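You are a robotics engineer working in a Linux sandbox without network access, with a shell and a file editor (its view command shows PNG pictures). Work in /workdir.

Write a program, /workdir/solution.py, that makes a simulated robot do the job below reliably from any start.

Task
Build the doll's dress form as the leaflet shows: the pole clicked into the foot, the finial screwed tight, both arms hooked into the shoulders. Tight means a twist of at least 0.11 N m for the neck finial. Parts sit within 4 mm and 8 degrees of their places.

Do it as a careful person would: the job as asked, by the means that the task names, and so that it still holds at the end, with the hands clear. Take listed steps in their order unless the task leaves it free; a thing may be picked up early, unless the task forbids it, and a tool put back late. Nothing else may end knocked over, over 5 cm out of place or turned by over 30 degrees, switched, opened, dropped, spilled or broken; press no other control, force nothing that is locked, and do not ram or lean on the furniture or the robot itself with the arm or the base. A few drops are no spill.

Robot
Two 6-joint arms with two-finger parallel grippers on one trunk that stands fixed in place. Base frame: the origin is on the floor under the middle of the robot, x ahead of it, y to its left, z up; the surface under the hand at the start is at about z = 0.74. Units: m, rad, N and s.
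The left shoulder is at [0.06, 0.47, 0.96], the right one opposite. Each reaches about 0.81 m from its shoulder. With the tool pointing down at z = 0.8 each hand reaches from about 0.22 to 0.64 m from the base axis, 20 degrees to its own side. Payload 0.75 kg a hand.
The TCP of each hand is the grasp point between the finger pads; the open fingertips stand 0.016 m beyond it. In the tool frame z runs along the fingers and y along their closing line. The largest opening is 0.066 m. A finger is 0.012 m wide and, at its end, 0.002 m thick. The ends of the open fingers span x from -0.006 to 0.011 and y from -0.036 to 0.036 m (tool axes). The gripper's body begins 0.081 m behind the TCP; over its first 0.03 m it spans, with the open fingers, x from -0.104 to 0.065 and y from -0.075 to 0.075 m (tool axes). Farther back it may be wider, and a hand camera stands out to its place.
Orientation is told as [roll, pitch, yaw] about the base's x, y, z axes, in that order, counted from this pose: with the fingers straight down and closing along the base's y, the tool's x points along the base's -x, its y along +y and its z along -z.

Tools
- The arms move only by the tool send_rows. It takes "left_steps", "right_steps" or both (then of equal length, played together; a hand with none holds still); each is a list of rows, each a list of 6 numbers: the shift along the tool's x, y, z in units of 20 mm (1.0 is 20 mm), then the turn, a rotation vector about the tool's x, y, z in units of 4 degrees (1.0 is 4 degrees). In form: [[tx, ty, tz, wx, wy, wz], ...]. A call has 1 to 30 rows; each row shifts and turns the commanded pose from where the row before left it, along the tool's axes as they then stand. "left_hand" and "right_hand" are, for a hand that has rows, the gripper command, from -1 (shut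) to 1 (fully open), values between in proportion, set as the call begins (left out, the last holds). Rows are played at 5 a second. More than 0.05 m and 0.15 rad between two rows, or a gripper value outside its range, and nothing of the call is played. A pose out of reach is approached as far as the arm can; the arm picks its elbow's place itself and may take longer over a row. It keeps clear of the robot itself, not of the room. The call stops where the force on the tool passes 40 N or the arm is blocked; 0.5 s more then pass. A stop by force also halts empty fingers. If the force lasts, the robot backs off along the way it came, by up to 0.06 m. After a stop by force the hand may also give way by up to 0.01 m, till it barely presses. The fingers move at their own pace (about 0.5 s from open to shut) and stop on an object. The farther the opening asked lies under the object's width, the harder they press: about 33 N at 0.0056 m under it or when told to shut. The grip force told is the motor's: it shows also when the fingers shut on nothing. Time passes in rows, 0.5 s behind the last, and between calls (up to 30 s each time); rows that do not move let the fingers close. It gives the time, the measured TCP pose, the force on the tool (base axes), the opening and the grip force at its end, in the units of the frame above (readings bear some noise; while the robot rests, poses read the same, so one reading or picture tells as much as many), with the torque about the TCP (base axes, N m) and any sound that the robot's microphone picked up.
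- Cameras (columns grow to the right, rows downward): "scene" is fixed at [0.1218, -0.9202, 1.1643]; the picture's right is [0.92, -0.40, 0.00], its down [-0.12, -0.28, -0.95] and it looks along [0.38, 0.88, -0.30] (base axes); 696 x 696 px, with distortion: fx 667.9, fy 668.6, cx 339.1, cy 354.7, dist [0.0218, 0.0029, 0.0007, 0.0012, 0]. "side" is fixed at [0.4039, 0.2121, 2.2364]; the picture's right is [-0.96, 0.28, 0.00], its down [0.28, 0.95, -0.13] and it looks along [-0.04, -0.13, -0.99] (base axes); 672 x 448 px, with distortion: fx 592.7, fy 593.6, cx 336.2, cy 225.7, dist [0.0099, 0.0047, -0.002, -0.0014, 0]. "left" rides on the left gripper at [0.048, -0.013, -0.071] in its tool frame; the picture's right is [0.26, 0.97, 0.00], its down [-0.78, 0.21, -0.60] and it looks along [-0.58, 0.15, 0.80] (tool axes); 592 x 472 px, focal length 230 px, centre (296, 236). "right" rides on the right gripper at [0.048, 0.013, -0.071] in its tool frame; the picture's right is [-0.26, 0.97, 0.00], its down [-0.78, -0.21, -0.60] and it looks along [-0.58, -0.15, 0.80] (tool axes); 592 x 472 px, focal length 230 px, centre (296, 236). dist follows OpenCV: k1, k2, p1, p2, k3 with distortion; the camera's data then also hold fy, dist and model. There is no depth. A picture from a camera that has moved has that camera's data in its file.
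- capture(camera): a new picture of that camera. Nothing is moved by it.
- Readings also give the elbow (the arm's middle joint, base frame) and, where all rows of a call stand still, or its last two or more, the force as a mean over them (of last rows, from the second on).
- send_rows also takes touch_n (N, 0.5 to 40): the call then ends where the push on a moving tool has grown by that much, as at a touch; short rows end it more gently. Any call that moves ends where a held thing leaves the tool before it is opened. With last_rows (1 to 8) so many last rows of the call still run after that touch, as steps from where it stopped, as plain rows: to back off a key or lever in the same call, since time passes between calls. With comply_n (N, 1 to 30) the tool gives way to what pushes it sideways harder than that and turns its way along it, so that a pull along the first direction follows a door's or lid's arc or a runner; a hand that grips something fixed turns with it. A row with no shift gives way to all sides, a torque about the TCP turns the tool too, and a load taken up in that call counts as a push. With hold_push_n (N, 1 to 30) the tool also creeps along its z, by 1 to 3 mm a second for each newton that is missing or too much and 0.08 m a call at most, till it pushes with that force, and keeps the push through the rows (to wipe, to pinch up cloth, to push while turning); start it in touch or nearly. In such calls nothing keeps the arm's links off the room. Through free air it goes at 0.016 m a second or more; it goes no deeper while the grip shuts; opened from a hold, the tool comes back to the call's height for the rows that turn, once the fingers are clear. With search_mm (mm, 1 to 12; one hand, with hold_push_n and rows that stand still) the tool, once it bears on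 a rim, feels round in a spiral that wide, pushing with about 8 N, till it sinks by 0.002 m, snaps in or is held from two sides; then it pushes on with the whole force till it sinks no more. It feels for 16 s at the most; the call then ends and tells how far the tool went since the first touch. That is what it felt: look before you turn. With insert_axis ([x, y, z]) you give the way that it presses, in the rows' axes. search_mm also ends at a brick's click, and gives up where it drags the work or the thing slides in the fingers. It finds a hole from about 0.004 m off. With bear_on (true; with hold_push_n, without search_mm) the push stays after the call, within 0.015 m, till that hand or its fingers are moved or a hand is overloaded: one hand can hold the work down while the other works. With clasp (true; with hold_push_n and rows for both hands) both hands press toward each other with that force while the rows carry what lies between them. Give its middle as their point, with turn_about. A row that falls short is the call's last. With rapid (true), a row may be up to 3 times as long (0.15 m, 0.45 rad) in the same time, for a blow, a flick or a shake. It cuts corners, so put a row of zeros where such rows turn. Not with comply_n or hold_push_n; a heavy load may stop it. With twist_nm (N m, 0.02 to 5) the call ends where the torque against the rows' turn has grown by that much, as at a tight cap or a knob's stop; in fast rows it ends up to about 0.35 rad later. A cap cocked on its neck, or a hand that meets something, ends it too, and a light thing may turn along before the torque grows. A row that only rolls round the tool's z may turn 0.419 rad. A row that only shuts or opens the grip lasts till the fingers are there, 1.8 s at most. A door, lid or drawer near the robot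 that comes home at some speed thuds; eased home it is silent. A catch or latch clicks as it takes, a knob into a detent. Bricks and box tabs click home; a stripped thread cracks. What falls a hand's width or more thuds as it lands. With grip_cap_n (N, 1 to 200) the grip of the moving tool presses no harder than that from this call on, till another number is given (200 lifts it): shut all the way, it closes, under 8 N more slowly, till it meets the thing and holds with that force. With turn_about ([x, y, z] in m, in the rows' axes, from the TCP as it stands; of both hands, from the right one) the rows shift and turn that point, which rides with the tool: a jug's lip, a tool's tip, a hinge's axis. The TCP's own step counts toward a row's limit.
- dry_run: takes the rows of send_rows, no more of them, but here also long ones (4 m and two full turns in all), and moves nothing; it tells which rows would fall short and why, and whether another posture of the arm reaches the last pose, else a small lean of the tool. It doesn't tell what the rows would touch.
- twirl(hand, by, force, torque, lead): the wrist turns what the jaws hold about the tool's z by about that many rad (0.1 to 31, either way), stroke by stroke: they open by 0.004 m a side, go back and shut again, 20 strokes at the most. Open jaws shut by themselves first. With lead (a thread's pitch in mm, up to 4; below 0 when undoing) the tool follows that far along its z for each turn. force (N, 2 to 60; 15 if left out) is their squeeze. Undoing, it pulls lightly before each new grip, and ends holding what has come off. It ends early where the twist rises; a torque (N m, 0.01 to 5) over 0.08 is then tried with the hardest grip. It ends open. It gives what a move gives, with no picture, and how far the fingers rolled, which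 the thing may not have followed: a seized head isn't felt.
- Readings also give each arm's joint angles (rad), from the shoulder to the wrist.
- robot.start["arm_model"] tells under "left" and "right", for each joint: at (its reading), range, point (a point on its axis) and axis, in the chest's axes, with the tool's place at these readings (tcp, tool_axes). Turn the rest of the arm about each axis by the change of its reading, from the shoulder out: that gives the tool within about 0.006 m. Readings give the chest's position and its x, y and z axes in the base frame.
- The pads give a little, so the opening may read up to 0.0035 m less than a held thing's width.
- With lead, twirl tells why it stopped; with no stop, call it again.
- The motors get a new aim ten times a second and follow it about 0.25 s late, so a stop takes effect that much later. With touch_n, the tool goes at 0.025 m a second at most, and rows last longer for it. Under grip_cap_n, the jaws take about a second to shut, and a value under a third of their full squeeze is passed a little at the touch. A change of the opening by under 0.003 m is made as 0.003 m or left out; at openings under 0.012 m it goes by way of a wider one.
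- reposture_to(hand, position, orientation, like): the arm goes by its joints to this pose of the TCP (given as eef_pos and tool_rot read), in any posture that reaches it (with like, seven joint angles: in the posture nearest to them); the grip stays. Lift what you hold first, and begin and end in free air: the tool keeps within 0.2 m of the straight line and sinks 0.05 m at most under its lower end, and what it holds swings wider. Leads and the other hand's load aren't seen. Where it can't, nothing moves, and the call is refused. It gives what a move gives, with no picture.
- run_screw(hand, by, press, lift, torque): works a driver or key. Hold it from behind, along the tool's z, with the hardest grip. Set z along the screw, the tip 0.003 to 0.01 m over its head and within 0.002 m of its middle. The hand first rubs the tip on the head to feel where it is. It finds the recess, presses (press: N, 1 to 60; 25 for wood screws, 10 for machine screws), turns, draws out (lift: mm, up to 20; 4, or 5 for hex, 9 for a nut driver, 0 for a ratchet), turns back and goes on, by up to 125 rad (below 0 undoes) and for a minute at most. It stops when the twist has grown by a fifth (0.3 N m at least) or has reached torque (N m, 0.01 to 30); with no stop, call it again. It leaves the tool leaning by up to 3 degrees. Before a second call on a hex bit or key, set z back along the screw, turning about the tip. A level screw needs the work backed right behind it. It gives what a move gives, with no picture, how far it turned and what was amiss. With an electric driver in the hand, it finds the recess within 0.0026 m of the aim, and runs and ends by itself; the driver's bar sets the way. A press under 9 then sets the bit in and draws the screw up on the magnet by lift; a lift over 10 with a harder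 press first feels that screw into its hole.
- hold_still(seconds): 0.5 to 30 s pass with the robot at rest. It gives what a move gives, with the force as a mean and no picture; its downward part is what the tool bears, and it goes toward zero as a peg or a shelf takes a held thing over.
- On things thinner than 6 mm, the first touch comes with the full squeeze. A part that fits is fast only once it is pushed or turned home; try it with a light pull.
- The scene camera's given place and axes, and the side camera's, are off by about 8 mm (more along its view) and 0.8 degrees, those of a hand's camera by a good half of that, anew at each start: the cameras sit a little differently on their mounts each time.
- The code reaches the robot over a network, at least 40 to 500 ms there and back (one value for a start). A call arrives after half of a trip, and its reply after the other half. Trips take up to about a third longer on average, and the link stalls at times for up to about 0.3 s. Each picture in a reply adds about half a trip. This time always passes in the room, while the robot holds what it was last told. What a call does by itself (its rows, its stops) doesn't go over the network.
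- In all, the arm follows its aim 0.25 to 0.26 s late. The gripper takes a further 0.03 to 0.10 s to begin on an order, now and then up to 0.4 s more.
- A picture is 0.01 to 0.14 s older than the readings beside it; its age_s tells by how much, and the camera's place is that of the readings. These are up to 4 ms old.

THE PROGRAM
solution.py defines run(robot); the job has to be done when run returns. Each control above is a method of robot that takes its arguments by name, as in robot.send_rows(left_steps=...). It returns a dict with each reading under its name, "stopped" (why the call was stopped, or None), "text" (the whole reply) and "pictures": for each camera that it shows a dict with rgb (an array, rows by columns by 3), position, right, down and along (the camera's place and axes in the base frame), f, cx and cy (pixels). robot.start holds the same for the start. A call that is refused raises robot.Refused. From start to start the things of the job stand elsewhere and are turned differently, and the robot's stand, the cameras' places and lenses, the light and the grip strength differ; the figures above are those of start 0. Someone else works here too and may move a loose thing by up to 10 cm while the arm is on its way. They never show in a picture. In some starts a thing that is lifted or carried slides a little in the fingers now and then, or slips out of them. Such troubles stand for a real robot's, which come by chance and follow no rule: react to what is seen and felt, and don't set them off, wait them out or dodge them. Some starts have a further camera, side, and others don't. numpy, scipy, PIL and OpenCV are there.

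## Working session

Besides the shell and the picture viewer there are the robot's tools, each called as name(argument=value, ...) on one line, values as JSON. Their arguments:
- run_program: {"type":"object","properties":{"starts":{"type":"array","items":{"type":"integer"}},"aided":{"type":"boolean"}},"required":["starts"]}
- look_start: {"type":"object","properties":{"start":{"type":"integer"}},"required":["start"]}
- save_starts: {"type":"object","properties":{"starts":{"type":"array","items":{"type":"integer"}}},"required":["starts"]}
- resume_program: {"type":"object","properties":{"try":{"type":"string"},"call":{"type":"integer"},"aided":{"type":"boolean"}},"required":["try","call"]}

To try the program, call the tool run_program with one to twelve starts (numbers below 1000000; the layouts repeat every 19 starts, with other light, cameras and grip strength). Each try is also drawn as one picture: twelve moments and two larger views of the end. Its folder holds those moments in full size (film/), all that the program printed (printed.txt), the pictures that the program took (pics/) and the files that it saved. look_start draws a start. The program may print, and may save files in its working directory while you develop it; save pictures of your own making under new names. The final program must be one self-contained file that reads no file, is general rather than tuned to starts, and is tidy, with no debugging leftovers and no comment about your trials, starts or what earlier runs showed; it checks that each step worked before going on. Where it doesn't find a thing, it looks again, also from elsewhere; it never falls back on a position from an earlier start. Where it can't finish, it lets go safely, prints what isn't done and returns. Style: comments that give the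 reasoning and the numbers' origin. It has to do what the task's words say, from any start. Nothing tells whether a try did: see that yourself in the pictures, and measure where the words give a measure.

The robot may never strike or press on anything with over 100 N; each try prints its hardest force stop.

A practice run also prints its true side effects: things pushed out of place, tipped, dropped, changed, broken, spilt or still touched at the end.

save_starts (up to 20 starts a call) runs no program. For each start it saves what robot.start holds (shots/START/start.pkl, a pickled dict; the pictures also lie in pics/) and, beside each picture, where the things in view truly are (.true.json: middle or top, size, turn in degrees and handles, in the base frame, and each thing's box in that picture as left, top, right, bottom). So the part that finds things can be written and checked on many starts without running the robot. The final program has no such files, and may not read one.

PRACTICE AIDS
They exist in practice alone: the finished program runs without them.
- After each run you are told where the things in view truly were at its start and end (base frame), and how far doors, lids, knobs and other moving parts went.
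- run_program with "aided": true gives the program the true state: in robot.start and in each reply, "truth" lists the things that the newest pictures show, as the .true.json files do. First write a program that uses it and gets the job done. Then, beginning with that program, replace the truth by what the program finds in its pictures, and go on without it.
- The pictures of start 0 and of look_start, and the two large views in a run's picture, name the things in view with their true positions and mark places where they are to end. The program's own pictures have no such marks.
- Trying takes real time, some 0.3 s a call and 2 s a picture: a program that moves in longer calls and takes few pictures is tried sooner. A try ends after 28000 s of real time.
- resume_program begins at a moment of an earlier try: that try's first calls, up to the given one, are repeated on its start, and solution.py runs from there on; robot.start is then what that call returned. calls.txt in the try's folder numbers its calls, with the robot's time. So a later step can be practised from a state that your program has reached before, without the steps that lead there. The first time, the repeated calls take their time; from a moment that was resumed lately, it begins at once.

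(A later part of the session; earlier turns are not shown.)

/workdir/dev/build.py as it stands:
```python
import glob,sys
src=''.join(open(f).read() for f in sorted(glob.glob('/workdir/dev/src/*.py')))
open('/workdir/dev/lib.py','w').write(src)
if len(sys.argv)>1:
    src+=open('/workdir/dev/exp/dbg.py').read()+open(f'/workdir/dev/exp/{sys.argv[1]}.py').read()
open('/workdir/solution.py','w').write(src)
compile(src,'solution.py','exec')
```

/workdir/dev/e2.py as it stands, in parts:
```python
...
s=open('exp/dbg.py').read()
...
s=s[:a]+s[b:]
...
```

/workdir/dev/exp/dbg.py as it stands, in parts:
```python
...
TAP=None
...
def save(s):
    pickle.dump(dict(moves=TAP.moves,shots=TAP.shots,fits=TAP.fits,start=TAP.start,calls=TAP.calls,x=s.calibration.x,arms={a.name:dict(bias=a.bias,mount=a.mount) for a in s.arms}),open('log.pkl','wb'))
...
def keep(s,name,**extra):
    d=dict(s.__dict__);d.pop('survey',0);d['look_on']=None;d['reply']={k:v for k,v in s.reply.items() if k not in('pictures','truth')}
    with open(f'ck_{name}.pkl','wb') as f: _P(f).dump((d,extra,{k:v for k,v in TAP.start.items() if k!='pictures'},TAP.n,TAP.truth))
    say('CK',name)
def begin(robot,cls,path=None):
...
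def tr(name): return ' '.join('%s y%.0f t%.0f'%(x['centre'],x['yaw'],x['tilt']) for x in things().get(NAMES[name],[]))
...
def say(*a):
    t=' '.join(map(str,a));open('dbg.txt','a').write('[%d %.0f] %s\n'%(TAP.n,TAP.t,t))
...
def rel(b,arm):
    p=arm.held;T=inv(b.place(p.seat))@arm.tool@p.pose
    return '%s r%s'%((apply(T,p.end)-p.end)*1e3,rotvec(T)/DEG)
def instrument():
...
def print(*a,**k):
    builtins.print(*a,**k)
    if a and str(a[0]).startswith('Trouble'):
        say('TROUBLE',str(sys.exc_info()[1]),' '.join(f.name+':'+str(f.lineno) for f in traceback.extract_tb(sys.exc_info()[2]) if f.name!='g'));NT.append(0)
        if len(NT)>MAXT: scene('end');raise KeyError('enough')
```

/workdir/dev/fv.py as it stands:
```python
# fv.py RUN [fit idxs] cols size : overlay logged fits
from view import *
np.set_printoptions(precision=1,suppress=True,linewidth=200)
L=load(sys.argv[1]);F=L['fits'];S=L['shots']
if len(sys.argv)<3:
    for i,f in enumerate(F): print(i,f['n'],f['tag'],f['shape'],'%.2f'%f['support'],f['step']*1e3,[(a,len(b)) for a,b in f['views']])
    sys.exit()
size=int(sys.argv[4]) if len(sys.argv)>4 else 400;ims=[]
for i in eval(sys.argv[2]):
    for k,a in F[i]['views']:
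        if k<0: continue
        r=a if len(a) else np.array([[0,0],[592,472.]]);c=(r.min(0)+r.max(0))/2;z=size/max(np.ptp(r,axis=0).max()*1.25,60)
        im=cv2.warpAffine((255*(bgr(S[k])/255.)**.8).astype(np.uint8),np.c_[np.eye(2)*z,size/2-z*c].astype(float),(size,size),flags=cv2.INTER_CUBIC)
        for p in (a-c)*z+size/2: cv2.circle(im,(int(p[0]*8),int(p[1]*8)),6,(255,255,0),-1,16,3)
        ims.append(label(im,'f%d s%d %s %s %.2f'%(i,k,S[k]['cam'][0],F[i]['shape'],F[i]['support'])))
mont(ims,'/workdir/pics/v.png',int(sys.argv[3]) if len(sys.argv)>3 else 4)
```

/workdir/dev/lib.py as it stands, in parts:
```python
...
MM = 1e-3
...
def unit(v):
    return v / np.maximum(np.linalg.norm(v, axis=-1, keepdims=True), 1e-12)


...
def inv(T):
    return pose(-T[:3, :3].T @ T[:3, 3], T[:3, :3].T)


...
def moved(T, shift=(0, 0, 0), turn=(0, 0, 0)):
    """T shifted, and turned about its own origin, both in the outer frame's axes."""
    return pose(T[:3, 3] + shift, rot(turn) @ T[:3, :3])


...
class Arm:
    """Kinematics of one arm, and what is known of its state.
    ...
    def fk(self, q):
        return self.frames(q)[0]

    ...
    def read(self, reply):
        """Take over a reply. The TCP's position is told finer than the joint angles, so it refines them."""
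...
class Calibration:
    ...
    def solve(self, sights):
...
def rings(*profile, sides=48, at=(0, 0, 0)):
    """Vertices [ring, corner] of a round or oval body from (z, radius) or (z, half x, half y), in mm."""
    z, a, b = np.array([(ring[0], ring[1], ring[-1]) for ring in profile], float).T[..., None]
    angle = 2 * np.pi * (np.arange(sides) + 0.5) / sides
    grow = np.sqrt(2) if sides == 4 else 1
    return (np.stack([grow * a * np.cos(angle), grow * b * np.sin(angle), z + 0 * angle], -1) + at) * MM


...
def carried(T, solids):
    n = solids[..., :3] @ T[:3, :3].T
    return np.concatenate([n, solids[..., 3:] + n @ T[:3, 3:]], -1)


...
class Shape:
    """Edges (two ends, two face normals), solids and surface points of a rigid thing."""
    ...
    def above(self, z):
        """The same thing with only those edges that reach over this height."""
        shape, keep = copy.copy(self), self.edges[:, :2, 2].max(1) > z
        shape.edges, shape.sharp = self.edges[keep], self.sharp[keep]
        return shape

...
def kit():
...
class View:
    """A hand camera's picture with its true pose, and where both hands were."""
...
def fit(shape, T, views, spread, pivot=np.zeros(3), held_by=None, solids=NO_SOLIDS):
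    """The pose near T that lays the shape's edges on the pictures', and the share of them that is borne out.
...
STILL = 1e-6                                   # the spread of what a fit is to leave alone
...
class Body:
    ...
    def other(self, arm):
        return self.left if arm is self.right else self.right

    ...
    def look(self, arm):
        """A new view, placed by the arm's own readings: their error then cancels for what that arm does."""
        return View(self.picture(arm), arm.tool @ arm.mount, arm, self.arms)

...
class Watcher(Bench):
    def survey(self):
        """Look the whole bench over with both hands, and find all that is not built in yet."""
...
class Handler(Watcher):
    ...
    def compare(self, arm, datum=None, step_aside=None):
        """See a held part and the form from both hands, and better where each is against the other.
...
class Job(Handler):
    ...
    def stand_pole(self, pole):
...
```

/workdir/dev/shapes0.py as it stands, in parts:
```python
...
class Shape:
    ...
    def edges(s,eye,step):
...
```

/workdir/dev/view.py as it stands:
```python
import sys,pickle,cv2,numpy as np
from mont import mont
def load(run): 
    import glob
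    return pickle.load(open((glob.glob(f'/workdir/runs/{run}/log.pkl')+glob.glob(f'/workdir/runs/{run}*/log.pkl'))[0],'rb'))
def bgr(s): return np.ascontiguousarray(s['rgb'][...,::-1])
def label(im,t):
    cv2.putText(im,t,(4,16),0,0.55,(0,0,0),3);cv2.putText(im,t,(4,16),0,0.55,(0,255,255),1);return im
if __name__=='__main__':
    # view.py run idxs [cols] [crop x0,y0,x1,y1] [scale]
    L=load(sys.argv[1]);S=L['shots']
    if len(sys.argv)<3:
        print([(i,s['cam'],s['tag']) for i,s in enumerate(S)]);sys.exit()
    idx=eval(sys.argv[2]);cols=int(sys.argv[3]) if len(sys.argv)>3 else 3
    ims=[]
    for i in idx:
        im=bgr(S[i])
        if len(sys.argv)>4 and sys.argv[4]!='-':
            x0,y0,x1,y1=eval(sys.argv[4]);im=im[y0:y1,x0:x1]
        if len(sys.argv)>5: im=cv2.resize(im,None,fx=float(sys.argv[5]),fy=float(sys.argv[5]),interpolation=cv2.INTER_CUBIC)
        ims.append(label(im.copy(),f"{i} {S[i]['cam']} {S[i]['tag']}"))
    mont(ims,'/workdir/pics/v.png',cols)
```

```bash
cd /workdir/dev; python3 fv.py 049_start114 | sed -n 1,60p
```

```text
0 30 pole pole 0.91 [-0.1  0.1  0.1 -4.9  0.9  0.1] [(0, 46)]
1 40 pole pole 0.97 [-0.2  1.2  1.1  1.4 -5.1  4.6] [(1, 32)]
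2 40 pole pole 0.82 [-0.1  1.5 -0.2 -4.1  0.5  4.9] [(1, 32)]
3 40 pole pole 0.85 [-0.   1.9 -2.5 -5.8 10.7  6.3] [(1, 36)]
4 43 pole pole 0.94 [ 0.1  0.3 -1.  -6.1  4.2  0.2] [(2, 33)]
5 43 pole pole 0.88 [ 0.2  0.3 -1.4 -9.8  6.1 -0.5] [(2, 32)]
6 43 pole pole 0.94 [-0.1  0.5 -2.2 -5.9 10.4  1.4] [(2, 35)]
7 46 pole pole 0.83 [0.6 3.2 1.9 0.  0.  0. ] [(3, 88), (4, 86)]
8 46 pole pole 0.88 [-0.3  0.1  0.6  1.5 -6.6 -0.4] [(2, 30), (3, 87), (4, 86)]
9 46 pole form 0.61 [-1.5 -2.6 -0.5  0.   0.   0. ] [(2, 0), (3, 201), (4, 213)]
10 53 pole pole 0.91 [ 0.5  0.6 -2.4 -0.7 21.9  6.2] [(5, 32)]
11 53 pole pole 0.88 [ 0.5  0.6 -2.4 -0.9 21.9  6.1] [(5, 33)]
12 53 pole pole 0.83 [ 0.3  0.7 -3.2  0.8 25.6  7.2] [(5, 30)]
13 56 pole pole 0.65 [0.7 3.  1.1 0.  0.  0. ] [(6, 84), (7, 84)]
14 56 pole pole 0.75 [ -1.6  -0.2   1.   -3.9 -10.2  -2.7] [(5, 35), (6, 84), (7, 86)]
15 56 pole form 0.57 [ 2.6 -0.9 -0.3  0.   0.   0. ] [(5, 0), (6, 231), (7, 234)]
16 64 pole pole 0.94 [ 0.9  0.8 -4.2 -2.5 38.6  7.9] [(8, 32)]
17 64 pole pole 0.94 [ 0.9  0.8 -4.1 -3.7 38.   7.6] [(8, 32)]
18 64 pole pole 0.71 [  1.9   2.4 -11.1  20.1  73.5  19.7] [(8, 31)]
19 67 pole pole 0.60 [0.1 3.7 1.2 0.  0.  0. ] [(9, 84), (10, 86)]
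20 67 pole pole 0.87 [-0.2 -0.1  0.9  3.3 -9.7 -1.2] [(8, 33), (9, 84), (10, 84)]
21 67 pole form 0.59 [-1.7  0.2  0.9  0.   0.   0. ] [(8, 0), (9, 216), (10, 205)]
22 74 pole pole 0.94 [ 0.6 -0.4 -2.5  1.8 25.9 -2.5] [(11, 33)]
23 74 pole pole 0.86 [ 0.5 -0.5 -2.5  2.9 26.2 -2.2] [(11, 34)]
24 74 pole pole 0.00 [0. 0. 0. 0. 0. 0.] [(11, 33)]
25 77 pole pole 0.68 [0.3 2.6 0.8 0.  0.  0. ] [(12, 89), (13, 85)]
26 77 pole pole 0.86 [-0.3 -0.2  0.9  0.7 -6.1 -1.7] [(11, 36), (12, 88), (13, 83)]
27 77 pole form 0.54 [-0.1 -1.  -0.4  0.   0.   0. ] [(11, 0), (12, 201), (13, 238)]
28 85 pole pole 1.00 [ 0.5 -0.3 -3.3 -1.6 29.2 -2.2] [(14, 31)]
29 85 pole pole 1.00 [ 0.6 -0.4 -3.1 -5.6 28.4 -2.8] [(14, 32)]
30 85 pole pole 0.94 [ 0.1 -0.4 -2.9 -4.8 28.9 -2.5] [(14, 31)]
31 88 pole pole 0.66 [-0.6  2.7  2.1  0.   0.   0. ] [(15, 82), (16, 82)]
32 88 pole pole 0.77 [ 0.7 -1.5  0.2  6.5 -2.4 -7. ] [(14, 31), (15, 80), (16, 82)]
33 88 pole form 0.55 [ 2.  -0.4 -1.1  0.   0.   0. ] [(14, 0), (15, 236), (16, 240)]
34 96 pole pole 0.94 [ 0.2  1.8 -0.9 -0.3 13.  11.3] [(17, 32)]
35 96 pole pole 0.97 [0.4 1.4 0.9 3.8 5.2 9.8] [(17, 33)]
36 96 pole pole 0.86 [  0.5   1.9  -0.7 -10.4  11.7  10.8] [(17, 33)]
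37 99 pole pole 0.66 [ 0.2 -0.4  1.7  0.   0.   0. ] [(18, 84), (19, 88)]
38 99 pole pole 0.83 [-0.2  0.3 -0.6 -4.7 13.6  2.1] [(17, 32), (18, 84), (19, 86)]
39 99 pole form 0.54 [-0.7  3.  -0.4  0.   0.   0. ] [(17, 0), (18, 228), (19, 206)]
40 107 pole pole 0.79 [ 0.   0.3 -0.7 -2.5  3.9  2.6] [(20, 34)]
41 107 pole pole 0.88 [  0.    0.8  -3.5 -18.3  15.5   3.4] [(20, 31)]
42 107 pole pole 0.90 [ -0.3   0.9  -4.  -20.5  18.6   4.2] [(20, 31)]
43 110 pole pole 0.70 [-0.9  2.6  0.9  0.   0.   0. ] [(21, 87), (22, 87)]
44 110 pole pole 0.65 [ 0.7 -1.5 -0.6  9.4  1.9 -5.8] [(20, 31), (21, 89), (22, 85)]
45 110 pole form 0.58 [-0.3 -2.   1.1  0.   0.   0. ] [(20, 0), (21, 199), (22, 210)]
46 122 pole pole 0.86 [ 0.2  0.4 -0.6  4.9 14.7 -1.2] [(23, 29)]
47 122 pole pole 0.90 [ 0.2  0.1  1.2 11.3  6.7 -2. ] [(23, 31)]
48 122 pole pole 0.87 [ 0.2  0.   2.1 10.9  3.  -2.1] [(23, 31)]
49 145 pole pole 0.89 [  1.1  -0.6  -0.3 -10.1  -1.1  -5. ] [(30, 45)]
50 158 pole pole 0.91 [ -0.4  -0.6   2.    2.2 -18.7  -0.3] [(31, 34)]
51 158 pole pole 0.94 [ -0.4  -0.8   3.1   4.1 -24.5  -1.3] [(31, 33)]
52 158 pole pole 0.76 [ 0.3 -0.1 -0.9 22.9 -7.3  5.6] [(31, 36)]
53 161 pole pole 0.94 [ 0.1  0.4 -1.2 -5.4  6.1  1.1] [(32, 36)]
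54 161 pole pole 0.91 [  0.4   0.3  -1.3 -11.7   4.8  -0.9] [(32, 43)]
55 161 pole pole 0.91 [-0.3  0.7 -3.6 -1.9 16.9  3.4] [(32, 33)]
56 164 pole pole 0.71 [0.5 0.3 2.7 0.  0.  0. ] [(33, 79), (34, 82)]
57 164 pole pole 0.81 [ 0.1  0.4 -0.9 -1.8 12.5  2.7] [(32, 31), (33, 81), (34, 82)]
58 164 pole form 0.49 [-1.1 -0.1 -1.5  0.   0.   0. ] [(32, 0), (33, 237), (34, 234)]
59 164 pole form 0.58 [ 1.6 -1.1 -2.3  0.   0.   0. ] [(32, 0), (33, 239), (34, 235)]
```

```bash
cd /workdir/dev; python3 fv.py 049_start114 "[8,9,14,15]" 4 400
```

```text
(no output)
```

View /workdir/pics/v.png

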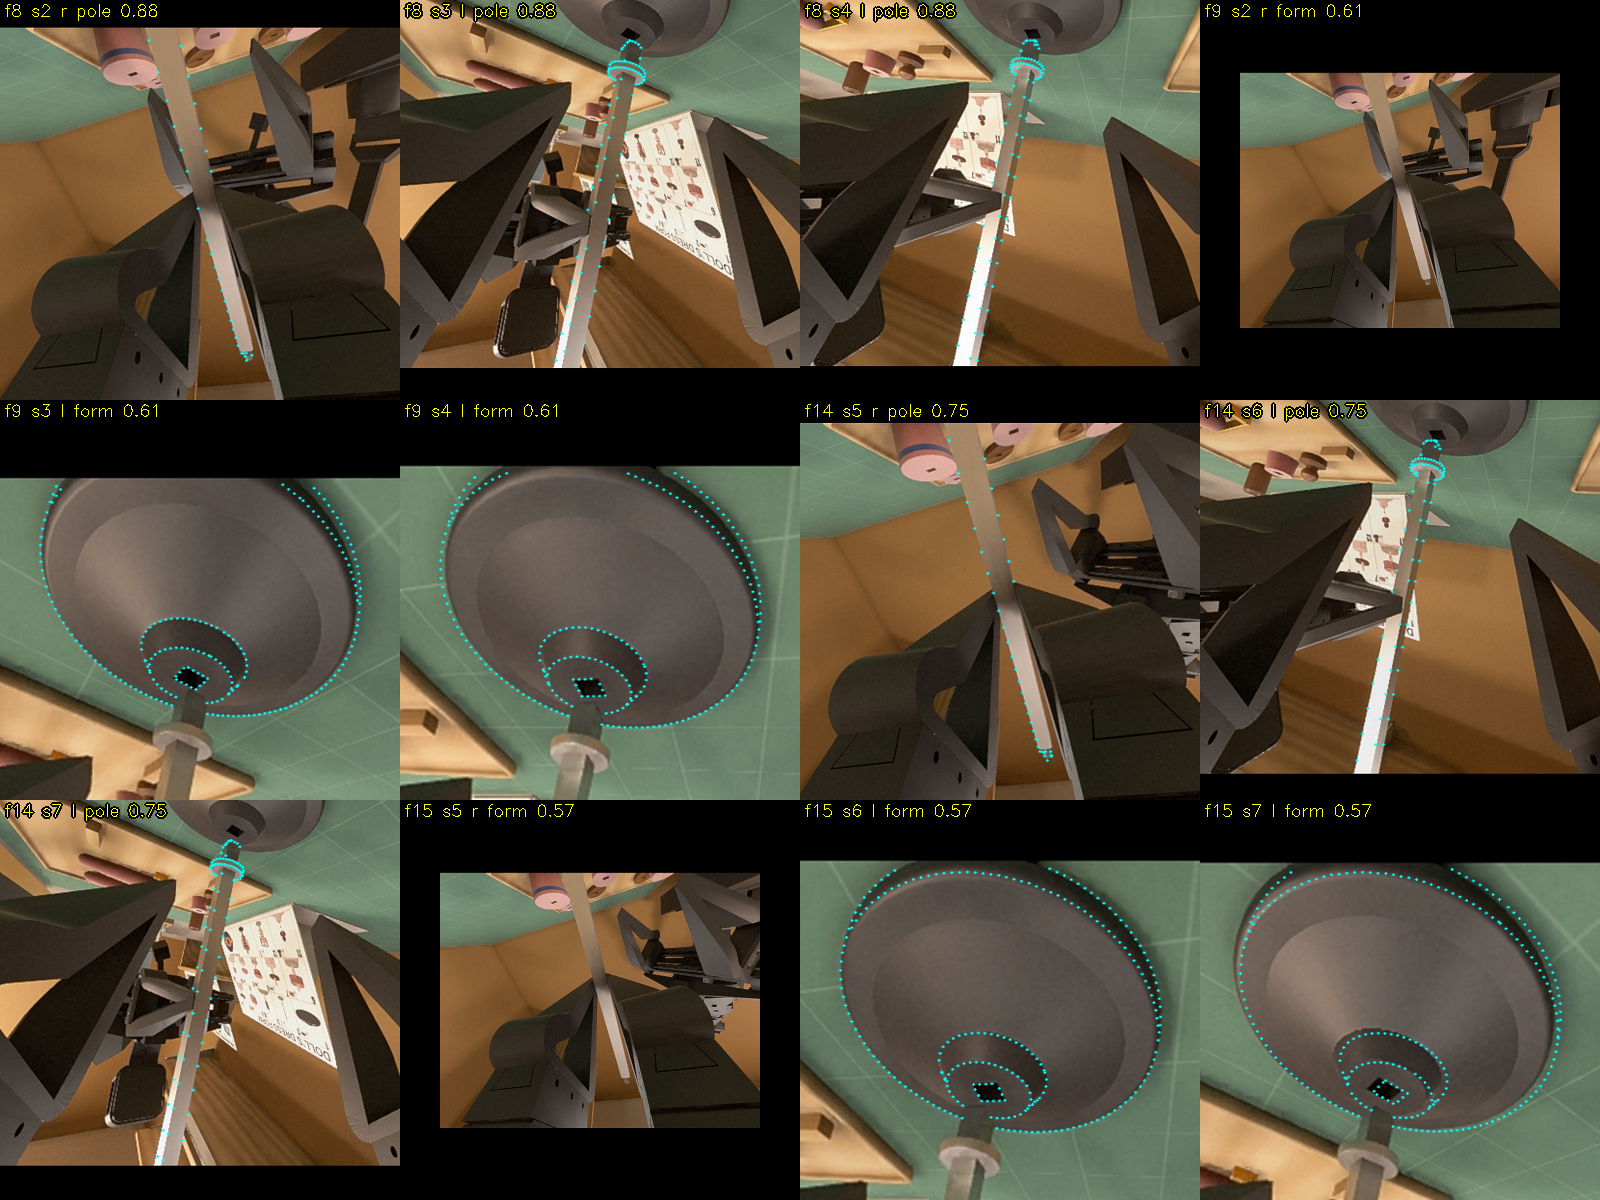

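```bash
cd /workdir/dev; cat > t24.py <<'E'
import sys,glob,pickle
exec(open('/workdir/dev/lib.py').read())
np.set_printoptions(precision=1,suppress=True,linewidth=200)
for d in sorted(glob.glob(f'/workdir/runs/{sys.argv[1]}*')):
    L=pickle.load(open(d+'/log.pkl','rb'));F=L['fits'];print(d)
    for m in L['moves']:
        if m['tag']=='pole' and m['k'].get('free') is None and False: continue
    arms={n:Arm(n,L['start']) for n in('left','right')}
    for n,a in arms.items(): a.bias=L['arms'][n]['bias']
    M=[m for m in L['moves'] if m['tag']=='pole']
    idx=[i for i,f in enumerate(F[:-2]) if f['shape']=='pole' and f['held'] and len(f['views'])==3]
    for j,i in enumerate(idx):
        f=F[i];a=arms[f['held']];sh=L['shots'][f['views'][-1][0]]
        a.base=sh['tool'][a.name]@inv(inv(a.base)@a.fk(sh['q'][a.name]+a.bias))
        foot=[g for g in F[i:i+3] if g['shape']=='form'][-1]['T']
        nxt=F[idx[j+1]]['n'] if j+1<len(idx) else f['n']+8
        out=[]
        for m in M:
            if f['n']<m['n']<min(nxt,f['n']+10) and m['arm']==a.name:
                out.append('%s'%(((a.fk(m['q']+a.bias)@f['T'])[:3,3]-foot[:3,3])*1e3-[0,0,27.8])+('F%s'%m['force'] if 0 else ''))
        print(f['n'],*out)
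E
python3 t24.py 049
```

```text
/workdir/runs/049_start110
/workdir/runs/049_start111
48 [ 83.8 -38.4   2.5] [ 84.4 -40.5   2.9] [ 84.  -38.7   2.5] [ 83.4 -38.  -10.3] [ 83.9 -38.4 -13.7] [ 83.7 -37.9 -18.3]
/workdir/runs/049_start112
/workdir/runs/049_start113
48 [ 89.1 -12.9   2.4] [ 88.2 -13.4 -12.6] [ 87.7 -13.8 -16.3] [ 88.1 -13.6 -18.5]
/workdir/runs/049_start114
46 [-1.2 -0.7  2.8] [0.3 0.2 4.3] [2.5 2.7 0. ] [3.3 1.9 6. ] [ 0.5 -0.6  6.9]
56 [ 0.9 -0.9  5. ] [ 1.3 -0.5  5.4] [-0.4 -0.1  4.3] [2.5 4.3 1.8] [2.8 4.6 8.3] [ 0.3 -0.1  5.8]
67 [ 1.7 -0.3  8.3] [1.3 0.4 4.3] [2.5 3.8 0.6] [1.4 3.8 8.6] [-0.3 -0.   5.8]
77 [-0.6 -0.3  2.9] [0.2 0.2 3.6] [-0.9 -0.2  3.4] [-0.3  3.6  0.8] [-0.9  2.6  5.6] [1.3 0.3 7.9]
88 [ 0.3 -0.4  5.8] [-0.9 -1.7  4.6] [-0.3 -1.5  5. ] [2.4 1.6 0.9] [4.2 2.  7.8] [-0.1  0.5  5.8]
99 [-0.7  0.7  3.4] [-0.8  0.3  3.1] [0.5 1.7 4.8] [2.7 4.4 1.1] [3.4 4.8 8. ] [-1.  -0.3  5.4]
110 [ 2.4 -0.   4.4] [-1.2 -0.3  4. ] [-1.  -0.2  4.2] [2.2 0.2 5.1] [1.  0.1 4.8] [ 0.9 -0.1  5.1] [-0.3  0.1  5.1] [ 1.5  2.7 -0. ] [1.2 2.3 6.9]
164 [-0.3 -1.7  3.2] [-0.5  0.1  5.2] [1.8 3.  1. ] [1.2 2.1 6.4] [1.1 0.1 7.3]
174 [1.3 0.1 5.3] [-1.  -0.9  3.8] [-0.1  1.1  4.8] [-0.3  0.9  4.7] [ 0.3 -0.1  4.6] [1.6 2.4 1.5] [0.6 1.4 9.6] [ 0.3 -0.5  7.5]
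187 [ 0.6 -0.6  5. ] [ 0.8 -0.5  5.3] [0.9 0.4 4.3] [3.3 2.2 0.5] [1.7 1.3 7.6] [0.6 0.5 8.6]
198 [ 0.1 -0.2  3.6] [-0.2  0.2  3.9] [-2.  -0.5  3.2] [-1.9 -0.2  4. ] [-0.9  3.4  1. ] [-1.7  3.7  8.3] [ 1.  -0.2  8.3]
210 [ 0.9 -1.7  4.3] [-0.  -0.8  4.4] [1.5 2.  1.4] [1.9 2.  9.5] [ 0.1 -0.6  6.8]
220 [ 88.  -13.1   4.1] [ 86.3 -13.6   3.2] [ 86.4 -13.6   3.4] [ 86.8 -12.   -9.3] [ 85.8 -13.4 -14.6] [ 86.  -13.4 -17.1]
/workdir/runs/049_start115
/workdir/runs/049_start116
/workdir/runs/049_start117
/workdir/runs/049_start118
/workdir/runs/049_start125
45 [83.7 19.9  3.2] [84.8 20.1  3.6] [84.8 19.8  3.9] [ 84.4  18.7 -10.1] [ 85.   18.9 -12.8] [ 85.4  20.8 -16.4]
/workdir/runs/049_start127
61 [175.7 -20.6   5.7] [176.  -19.9   6.3] [174.1 -20.9   4.4] [173.7 -20.3  -8.6] [174.3 -20.  -14.1] [174.3 -20.1 -17.2]
```

```bash
cd /workdir/dev; cat src/d_shape.py | sed -n 1,115p; cat view.py
```

```text
# ---------------------------------------------------------------------------
# Shapes. A solid is a convex body: 18 rows (nx, ny, nz, d) with n . p <= d inside.

def rings(*profile, sides=48, at=(0, 0, 0)):
    """Vertices [ring, corner] of a round or oval body from (z, radius) or (z, half x, half y), in mm."""
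    z, a, b = np.array([(ring[0], ring[1], ring[-1]) for ring in profile], float).T[..., None]
    angle = 2 * np.pi * (np.arange(sides) + 0.5) / sides
    grow = np.sqrt(2) if sides == 4 else 1
    return (np.stack([grow * a * np.cos(angle), grow * b * np.sin(angle), z + 0 * angle], -1) + at) * MM


def boxes(*profile):
    """Vertices of a square-cornered body from (z, x from, x to, y from, y to), in mm."""
    return np.array([[(x1, y1, z), (x0, y1, z), (x0, y0, z), (x1, y0, z)] for z, x0, x1, y0, y1 in profile]) * MM


def side_normals(V):
    W = np.roll(V, -1, 1)
    return unit(np.cross(W[1:] - V[:-1], V[1:] - W[:-1]))


def solids_of(V):
    V = V[:, ::max(1, V.shape[1] // 16)]
    N = side_normals(V)
    return np.array([np.r_[np.resize(np.c_[n, (n * low).sum(1)], (16, 4)),
                           [[0, 0, -1, -low[0, 2]], [0, 0, 1, high[0, 2]]]] for n, low, high in zip(N, V[:-1], V[1:])])


def carried(T, solids):
    n = solids[..., :3] @ T[:3, :3].T
    return np.concatenate([n, solids[..., 3:] + n @ T[:3, 3:]], -1)


def distance(solids, points):
    """A lower bound on each point's distance from the nearest solid; negative inside."""
    return (solids[..., :3] @ points.T - solids[..., 3:]).max(1).min(0)


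def hidden(solids, eye, points):
    """Which points the solids hide from the eye. They are shrunk a little, so none hides its own outline."""
    start = solids[..., :3] @ points.T - solids[..., 3:] + 0.3 * MM
    change = solids[..., :3] @ eye[:, None] - solids[..., 3:] + 0.3 * MM - start
    crossing = -start / np.where(np.abs(change) < 1e-12, 1e-12, change)
    enter, leave = np.where(change < 0, crossing, 0).max(1), np.where(change >= 0, crossing, 1).min(1)
    return (np.minimum(leave, 1) > np.maximum(enter, 0)).any(0)


class Shape:
    """Edges (two ends, two face normals), solids and surface points of a rigid thing."""

    def __init__(self, bodies=(), holes=(), parts=()):
        edges, solids, points = [], [], []
        for V in bodies:
            W, N = np.roll(V, -1, 1), side_normals(V)
            cap = np.tile(Z, (1, V.shape[1], 1))
            faces = np.concatenate([-cap, N, cap])
            edges += [np.stack([V, W, faces[:-1], faces[1:]], 2), np.stack([V[:-1], V[1:], np.roll(N, 1, 1), N], 2)]
            solids.append(solids_of(V))
            for low, high in zip(V[:-1], V[1:]):
                levels = np.linspace(low, high, 2 + int(abs(high - low)[0, 2] / (12 * MM)))
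                points += list(levels[:, ::max(1, len(low) // 16)])
        for V in holes:                                  # outlines on a top face; the normals make them sharp
            edges.append(np.stack([V, np.roll(V, -1, 1), Z + 0 * V, 0.5 * Z + 0 * V], 2))
        for shape, T in parts:
            edges.append(np.concatenate([apply(T, shape.edges[:, :2]), shape.edges[:, 2:] @ T[:3, :3].T], 1))
            solids.append(carried(T, shape.solids))
            points.append(apply(T, shape.points))
        self.edges = np.concatenate([e.reshape(-1, 4, 3) for e in edges])
        self.solids, self.points = np.concatenate(solids), np.concatenate(points)
        self.sharp = (self.edges[:, 2] * self.edges[:, 3]).sum(1) < 0.85

    def above(self, z):
        """The same thing with only those edges that reach over this height."""
        shape, keep = copy.copy(self), self.edges[:, :2, 2].max(1) > z
        shape.edges, shape.sharp = self.edges[keep], self.sharp[keep]
        return shape

    def outline(self, eye, step, limit=300):
        """Points that show as edges from the eye, about `step` rad apart, and the edges' directions."""
        A, B, one, two = self.edges.transpose(1, 0, 2)
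        sight = eye - (A + B) / 2
        one, two = (one * unit(sight)).sum(1), (two * unit(sight)).sum(1)
        shown = ((one > 0) != (two > 0)) | (self.sharp & (np.minimum(one, two) > 0.08))
        A, along, sight = A[shown], (B - A)[shown], sight[shown]
        span = np.linalg.norm(np.cross(along, sight), axis=1) / (sight ** 2).sum(1)
        span /= np.maximum(1, np.linalg.norm(along, axis=1) / 0.035)      # long edges tell no more than short ones
        ends = np.r_[0, np.cumsum(span)]
        step = max(step, ends[-1] / limit)
        at = np.arange(step / 2, ends[-1], step)
        k = np.searchsorted(ends, at) - 1
        points = A[k] + along[k] * ((at - ends[k]) / span[k])[:, None]
        seen = ~hidden(self.solids, eye, points)
        return points[seen], unit(along[k][seen])


# The gripper in the tool frame: the task's figures, filled in from pictures of one hand taken by the other.
FINGER = boxes((-81, -17, 19, 7, 28), (-46, -23, 26.5, 4, 29), (-40, -19, 23, 3, 24), (16.5, -4, 5.5, 0, 2.5))
HAND = [boxes((-112, -23, 25, -75, 75), (-81, -23, 25, -75, 75)),            # the fingers' rail
        boxes((-230, -28, 28, -32, 32), (-112, -28, 28, -32, 32)),           # the wrist
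        boxes((-140, -112, -23, -34, 34), (-108, -118, -23, -34, 34), (-81, -104, -23, -34, 34)),   # a bracket
        boxes((-100, 25, 65, -28, 28), (-66, 38, 62, -28, 28))]              # the camera
MIRROR = np.diag([1.0, -1, 1, 1])


def finger_poses(gap):
    return pose(gap / 2 * Y), MIRROR @ pose(gap / 2 * Y)


@functools.lru_cache(256)
def hand_shape(gap_mm, tips=True):
    """Its first six solids are the fingers. Without `tips` they lack the 25 mm that must come close to things."""
    finger = Shape([FINGER if tips else np.r_[FINGER[:-1], [FINGER[-1] + 0.45 * (FINGER[-2] - FINGER[-1])]]])
    return Shape(parts=[(finger, T) for T in finger_poses(gap_mm * MM)] + [(Shape(HAND), np.eye(4))])
import sys,pickle,cv2,numpy as np
from mont import mont
def load(run): 
    import glob
    return pickle.load(open((glob.glob(f'/workdir/runs/{run}/log.pkl')+glob.glob(f'/workdir/runs/{run}*/log.pkl'))[0],'rb'))
def bgr(s): return np.ascontiguousarray(s['rgb'][...,::-1])
def label(im,t):
    cv2.putText(im,t,(4,16),0,0.55,(0,0,0),3);cv2.putText(im,t,(4,16),0,0.55,(0,255,255),1);return im
if __name__=='__main__':
    # view.py run idxs [cols] [crop x0,y0,x1,y1] [scale]
    L=load(sys.argv[1]);S=L['shots']
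    if len(sys.argv)<3:
        print([(i,s['cam'],s['tag']) for i,s in enumerate(S)]);sys.exit()
    idx=eval(sys.argv[2]);cols=int(sys.argv[3]) if len(sys.argv)>3 else 3
    ims=[]
    for i in idx:
        im=bgr(S[i])
        if len(sys.argv)>4 and sys.argv[4]!='-':
            x0,y0,x1,y1=eval(sys.argv[4]);im=im[y0:y1,x0:x1]
        if len(sys.argv)>5: im=cv2.resize(im,None,fx=float(sys.argv[5]),fy=float(sys.argv[5]),interpolation=cv2.INTER_CUBIC)
        ims.append(label(im.copy(),f"{i} {S[i]['cam']} {S[i]['tag']}"))
    mont(ims,'/workdir/pics/v.png',cols)
```

```bash
cd /workdir/dev; cat > exp/p3.py <<'E'
def run(robot):
    instrument();b,_=begin(robot,Job)
    g=Job.glide;N=[]
    def glide(s,arm,goal,pace=0.02,**k):
        down=arm.held is s.pole and pace==0.005
        if down:
            s.look(s.other(arm));say('before',len(TAP.shots)-1,rel(s,arm),tr('pole'),tr('foot'))
        r=g(s,arm,goal,pace,**k)
        if down:
            s.look(s.other(arm));say('after',len(TAP.shots)-1,rel(s,arm),arm.force,tr('pole'),tr('foot'));N.append(0)
            if len(N)>3: raise KeyError('enough')
        return r
    Job.glide=glide
    try:
        b.survey();keep(b,'survey');b.stand_pole(b.pole)
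    except BaseException as e: say(traceback.format_exc(-3));print(repr(e))
    save(b)
E
python3 build.py p3
```

```text
(no output)
```

run_program(starts=[114], aided=true)

```text
start 114: the program ran to its end; ended at 115 s after 55 calls; force stops 0; side effects: none; picture: runs/050_start114/film.png
truly, at the start (base frame, m): dress form foot middle [0.43, 0.06, 0.754], turned -90.0 degrees; pole sleeve middle [0.524, -0.291, 0.77], turned 80.0 degrees; hip block middle [0.3, 0.245, 0.768], turned -90.0 degrees; waist disc middle [0.3, 0.38, 0.749], turned -90.0 degrees; waist block middle [0.4, 0.245, 0.759], turned -90.0 degrees; waist disc middle [0.421, 0.375, 0.749], turned -115.0 degrees; chest block middle [0.5, 0.245, 0.763], turned -90.0 degrees; shoulder block middle [0.5, 0.38, 0.755], turned -90.0 degrees; neck block middle [0.5, -0.21, 0.757], turned -90.0 degrees; padded arm middle [0.365, -0.173, 0.753], turned -90.0 degrees; padded arm middle [0.365, -0.258, 0.753], turned -90.0 degrees; square pole middle [0.402, -0.09, 0.762], turned -90.0 degrees; neck finial middle [0.5, -0.15, 0.761], turned -90.0 degrees; form block tray middle [0.4, 0.31, 0.746], turned -90.0 degrees; form fittings tray middle [0.4, -0.19, 0.748], turned -90.0 degrees
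truly, at the end (base frame, m): dress form foot middle [0.43, 0.06, 0.754], turned -90.0 degrees; pole sleeve middle [0.524, -0.291, 0.77], turned 80.0 degrees; hip block middle [0.3, 0.245, 0.768], turned -90.0 degrees; waist disc middle [0.3, 0.38, 0.749], turned -90.0 degrees; waist block middle [0.4, 0.245, 0.759], turned -90.0 degrees; waist disc middle [0.421, 0.375, 0.749], turned -115.0 degrees; chest block middle [0.5, 0.245, 0.763], turned -90.0 degrees; shoulder block middle [0.5, 0.38, 0.755], turned -90.0 degrees; neck block middle [0.5, -0.21, 0.757], turned -90.0 degrees; padded arm middle [0.365, -0.173, 0.753], turned -90.0 degrees; padded arm middle [0.365, -0.258, 0.753], turned -90.0 degrees; square pole middle [0.43, 0.06, 0.879], turned 0.0 degrees; neck finial middle [0.5, -0.15, 0.761], turned -90.0 degrees; form block tray middle [0.4, 0.31, 0.746], turned -90.0 degrees; form fittings tray middle [0.4, -0.19, 0.748], turned -90.0 degrees; leaflet middle [0.73, -0.265, 0.873], turned -83.0 degrees
```

```bash
cd /workdir/dev; cut -c1-220 /workdir/runs/050_start114/dbg.txt; python3 fv.py 050_start114 | head -20
```

```text
[28 51] survey missing [] 28
[28 51] CK survey
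[28 51] == stand_pole pole
[28 51] plan right w 0.18 tilt 80 az 179 90 drop 0
[36 79] picked gap 9.4 from 30
[46 104] compare [-2.1  0.8 26.4] r[-0.2 -0.2 -0.3] sup [88. 88. 88. 87. 88. 58.] F [ 0.7 -0.5 -1.3]
[47 107] trim True [ 0.2  0.5 22.1] r[-0.1 -0.1 -0.1]
[48 107] before 5 [ 0.2  0.5 22.1] r[-0.1 -0.1 -0.1] [0.431, 0.06, 0.9] y0 t0 [0.43, 0.06, 0.754] y-90 t0
[50 109] after 6 [-0.   0.  10.4] r[-0.1 -0.  -0. ] [-4.7 -4.2  0.3] [0.431, 0.06, 0.889] y0 t0 [0.43, 0.06, 0.754] y-90 t0
[51 109] before 7 [-0.   0.  10.4] r[-0.1 -0.  -0. ] [0.431, 0.06, 0.889] y0 t0 [0.43, 0.06, 0.754] y-90 t0
[53 112] after 8 [-0.2 -0.5  5.9] r[-0.2 -0.1 -0.1] [-3.5 -3.3 -1. ] [0.43, 0.06, 0.884] y0 t0 [0.43, 0.06, 0.754] y-90 t0
[55 115] CK stand_pole_pole
[55 115] done [0.43, 0.06, 0.879] y0 t0 | foot [0.43, 0.06, 0.754] y-90 t0 [430.5  59.  739.4] r[ 0.  -0.  90.2]
0 30 pole pole 0.91 [ 0.1 -0.3 -0.2 -4.7 -1.5  2. ] [(0, 46)]
1 40 pole pole 0.87 [-0.2  0.4  0.5 -1.8 -4.7 -1.8] [(1, 32)]
2 40 pole pole 0.97 [-0.2  0.7 -0.2 -4.9 -2.1 -1.2] [(1, 33)]
3 40 pole pole 0.82 [ -0.    0.7  -0.6 -11.7  -0.4  -2.6] [(1, 32)]
4 43 pole pole 0.88 [ 0.  -0.  -0.4 -1.1  1.6 -0.5] [(2, 33)]
5 43 pole pole 0.88 [-0.1  0.1 -0.9 -0.8  4.4 -0.2] [(2, 32)]
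6 43 pole pole 0.88 [-0.3  0.1 -1.4  0.   7.   0.4] [(2, 32)]
7 46 pole pole 0.87 [0.3 2.9 2.4 0.  0.  0. ] [(3, 85), (4, 84)]
8 46 pole pole 0.88 [-0.   0.2 -0.1  2.5  0.6  1.2] [(2, 32), (3, 86), (4, 83)]
9 46 pole form 0.58 [-1.1 -2.3 -1.1  0.   0.   0. ] [(2, 0), (3, 237), (4, 232)]
```

```bash
cd /workdir/dev; cat > t25.py <<'E'
# local measure of pole end against socket, as a correction to what compare() believed
import sys,glob,pickle,types
exec(open('/workdir/dev/lib.py').read())
np.set_printoptions(precision=1,suppress=True,linewidth=200)
K={p.name:p for p in kit()};pole,foot=K['pole'],K['foot']
low=Shape([rings((0, 3.6), (3.5, 5), (45, 5), sides=4),rings((19, 11.8), (23, 11.8))])
low=low.above(-1);keep=low.edges[:,:2,2].min(1)<40*MM;low.edges,low.sharp=low.edges[keep],low.sharp[keep]
top=foot.shape.above(15*MM)
class A: mat_colour=None
def view(s,arms):
    for n,a in arms.items(): a.tool,a.gap=s['tool'][n],s['gap'][n]
    arms[s['cam']].mount=s['mount']
    return View(s,s['tool'][s['cam']]@s['mount'],arms[s['cam']],list(arms.values()))
def run(L,i):
    F=L['fits'];f0,f1,f2=F[i:i+3];arms={'left':A(),'right':A()};arm=arms[f1['held']]
    if F[i+3:] and F[i+3]['shape']=='form' and F[i+3]['n']==f2['n'] and F[i+3]['support']>f2['support']: f2=F[i+3]
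    V=[view(L['shots'][k],arms) for k,_ in f1['views']];own,far=V[0],V[1:]
    tool=L['shots'][f1['views'][-1][0]]['tool'][f1['held']]
    for v in far: v.camera=moved(v.camera,-f0['step'][:3])
    P=tool@f1['T'];T=f2['T'];sol=carried(P,pole.shape.solids);H=np.diag([.02,.02,.3]);g=np.zeros(3);sup=[]
    for v in far:
        a,s1=fit(low,P,[v],[1.5*MM]*3+[STILL]*3);b,s2=fit(top,T,[v],[1.5*MM]*3+[STILL]*3,solids=sol)
        d=(b-T)[:3,3]-(a-P)[:3,3];u=unit(P[:3,3]-v.camera[:3,3]);Q=np.eye(3)-np.outer(u,u);H+=Q;g+=Q@d;sup+=[s1,s2]
    return np.linalg.solve(H,g)*1e3,np.array(sup)*100
for r in sys.argv[1:]:
  for d in sorted(glob.glob(f'/workdir/runs/{r}*')):
    L=pickle.load(open(d+'/log.pkl','rb'));F=L['fits']
    for i,f in enumerate(F[:-2]):
        if f['shape']=='pole' and f['held'] is None and F[i+1]['held'] and len(F[i+1]['views'])==3 and F[i+2]['shape']=='form':
            print(d[-12:],f['n'],*run(L,i))
E
python3 t25.py 049 050 044
```

```text
049_start111 48 [-0.4  1.9  0.2] [77.5 92.9 89.7 94.7]
049_start113 48 [-0.2  0.1  0.4] [82.3 76.1 83.8 80.3]
049_start114 46 [-0.6  0.5  0.4] [85.7 75.  82.3 78.2]
049_start114 56 [-2.5  1.2  1.7] [80.8 81.8 81.8 79.5]
049_start114 67 [-0.5  0.3  0.9] [85.7 81.6 89.4 77.4]
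049_start114 77 [-0.6  2.6  1.3] [81.4 79.8 84.6 78.9]
049_start114 88 [-0.2  1.7  0.8] [84.6 77.8 81.8 81.2]
049_start114 99 [-1.4  2.1  1.1] [81.8 85.3 88.  88.1]
049_start114 110 [1.3 1.  0.1] [83.1 87.2 85.7 82.6]
049_start114 164 [-3.1  1.2  0.9] [92.1 83.1 83.3 78.9]
049_start114 174 [-0.1  1.9  1.6] [80.5 79.5 86.4 83.9]
049_start114 187 [ 0.7 -0.   0.4] [87.2 82.6 92.1 80.3]
049_start114 198 [-0.6  2.1  1.3] [88.5 78.9 82.3 81.8]
049_start114 210 [-2.2  1.   1.1] [82.9 81.  85.5 78.2]
049_start114 220 [-0.3  2.5  1.9] [88.  80.5 88.4 80.5]
049_start125 45 [-0.5  0.4  0.4] [74.7 77.9 81.6 73.4]
049_start127 61 [0.3 0.1 0.4] [88.8 81.8 89.7 82.6]
050_start114 46 [-0.4  0.4  0.3] [87.3 73.7 82.1 80.5]
/044_start56 45 [-1.   0.3  0.4] [68.1 76.2 83.3 69.4]
/044_start65 46 [-1.6  1.9  0.4] [83.5 87.3 85.9 89.5]
```

```bash
cd /workdir/dev; python3 build.py; cp -r src src_050; cp /workdir/solution.py sol_051.py; wc /workdir/solution.py; tail -15 /workdir/solution.py; df -h /workdir | tail -1
```

```text
 1817 12536 95630 /workdir/solution.py
                    step(part)
                    self.doubted = None
            except Stuck as trouble:
                print("Trouble: %s." % trouble)


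def run(robot):
    job = Job(robot)
    try:
        job.build()
    except (Stuck, robot.Refused) as trouble:
        print("Giving up: %s." % trouble)
    job.free_hands()
    for step, part in job.steps_left():
        print("Not done: %s (%s)." % (step.__name__.replace("_", " "), part.name))
/dev/vda        252G   13G   69G  16% /
```

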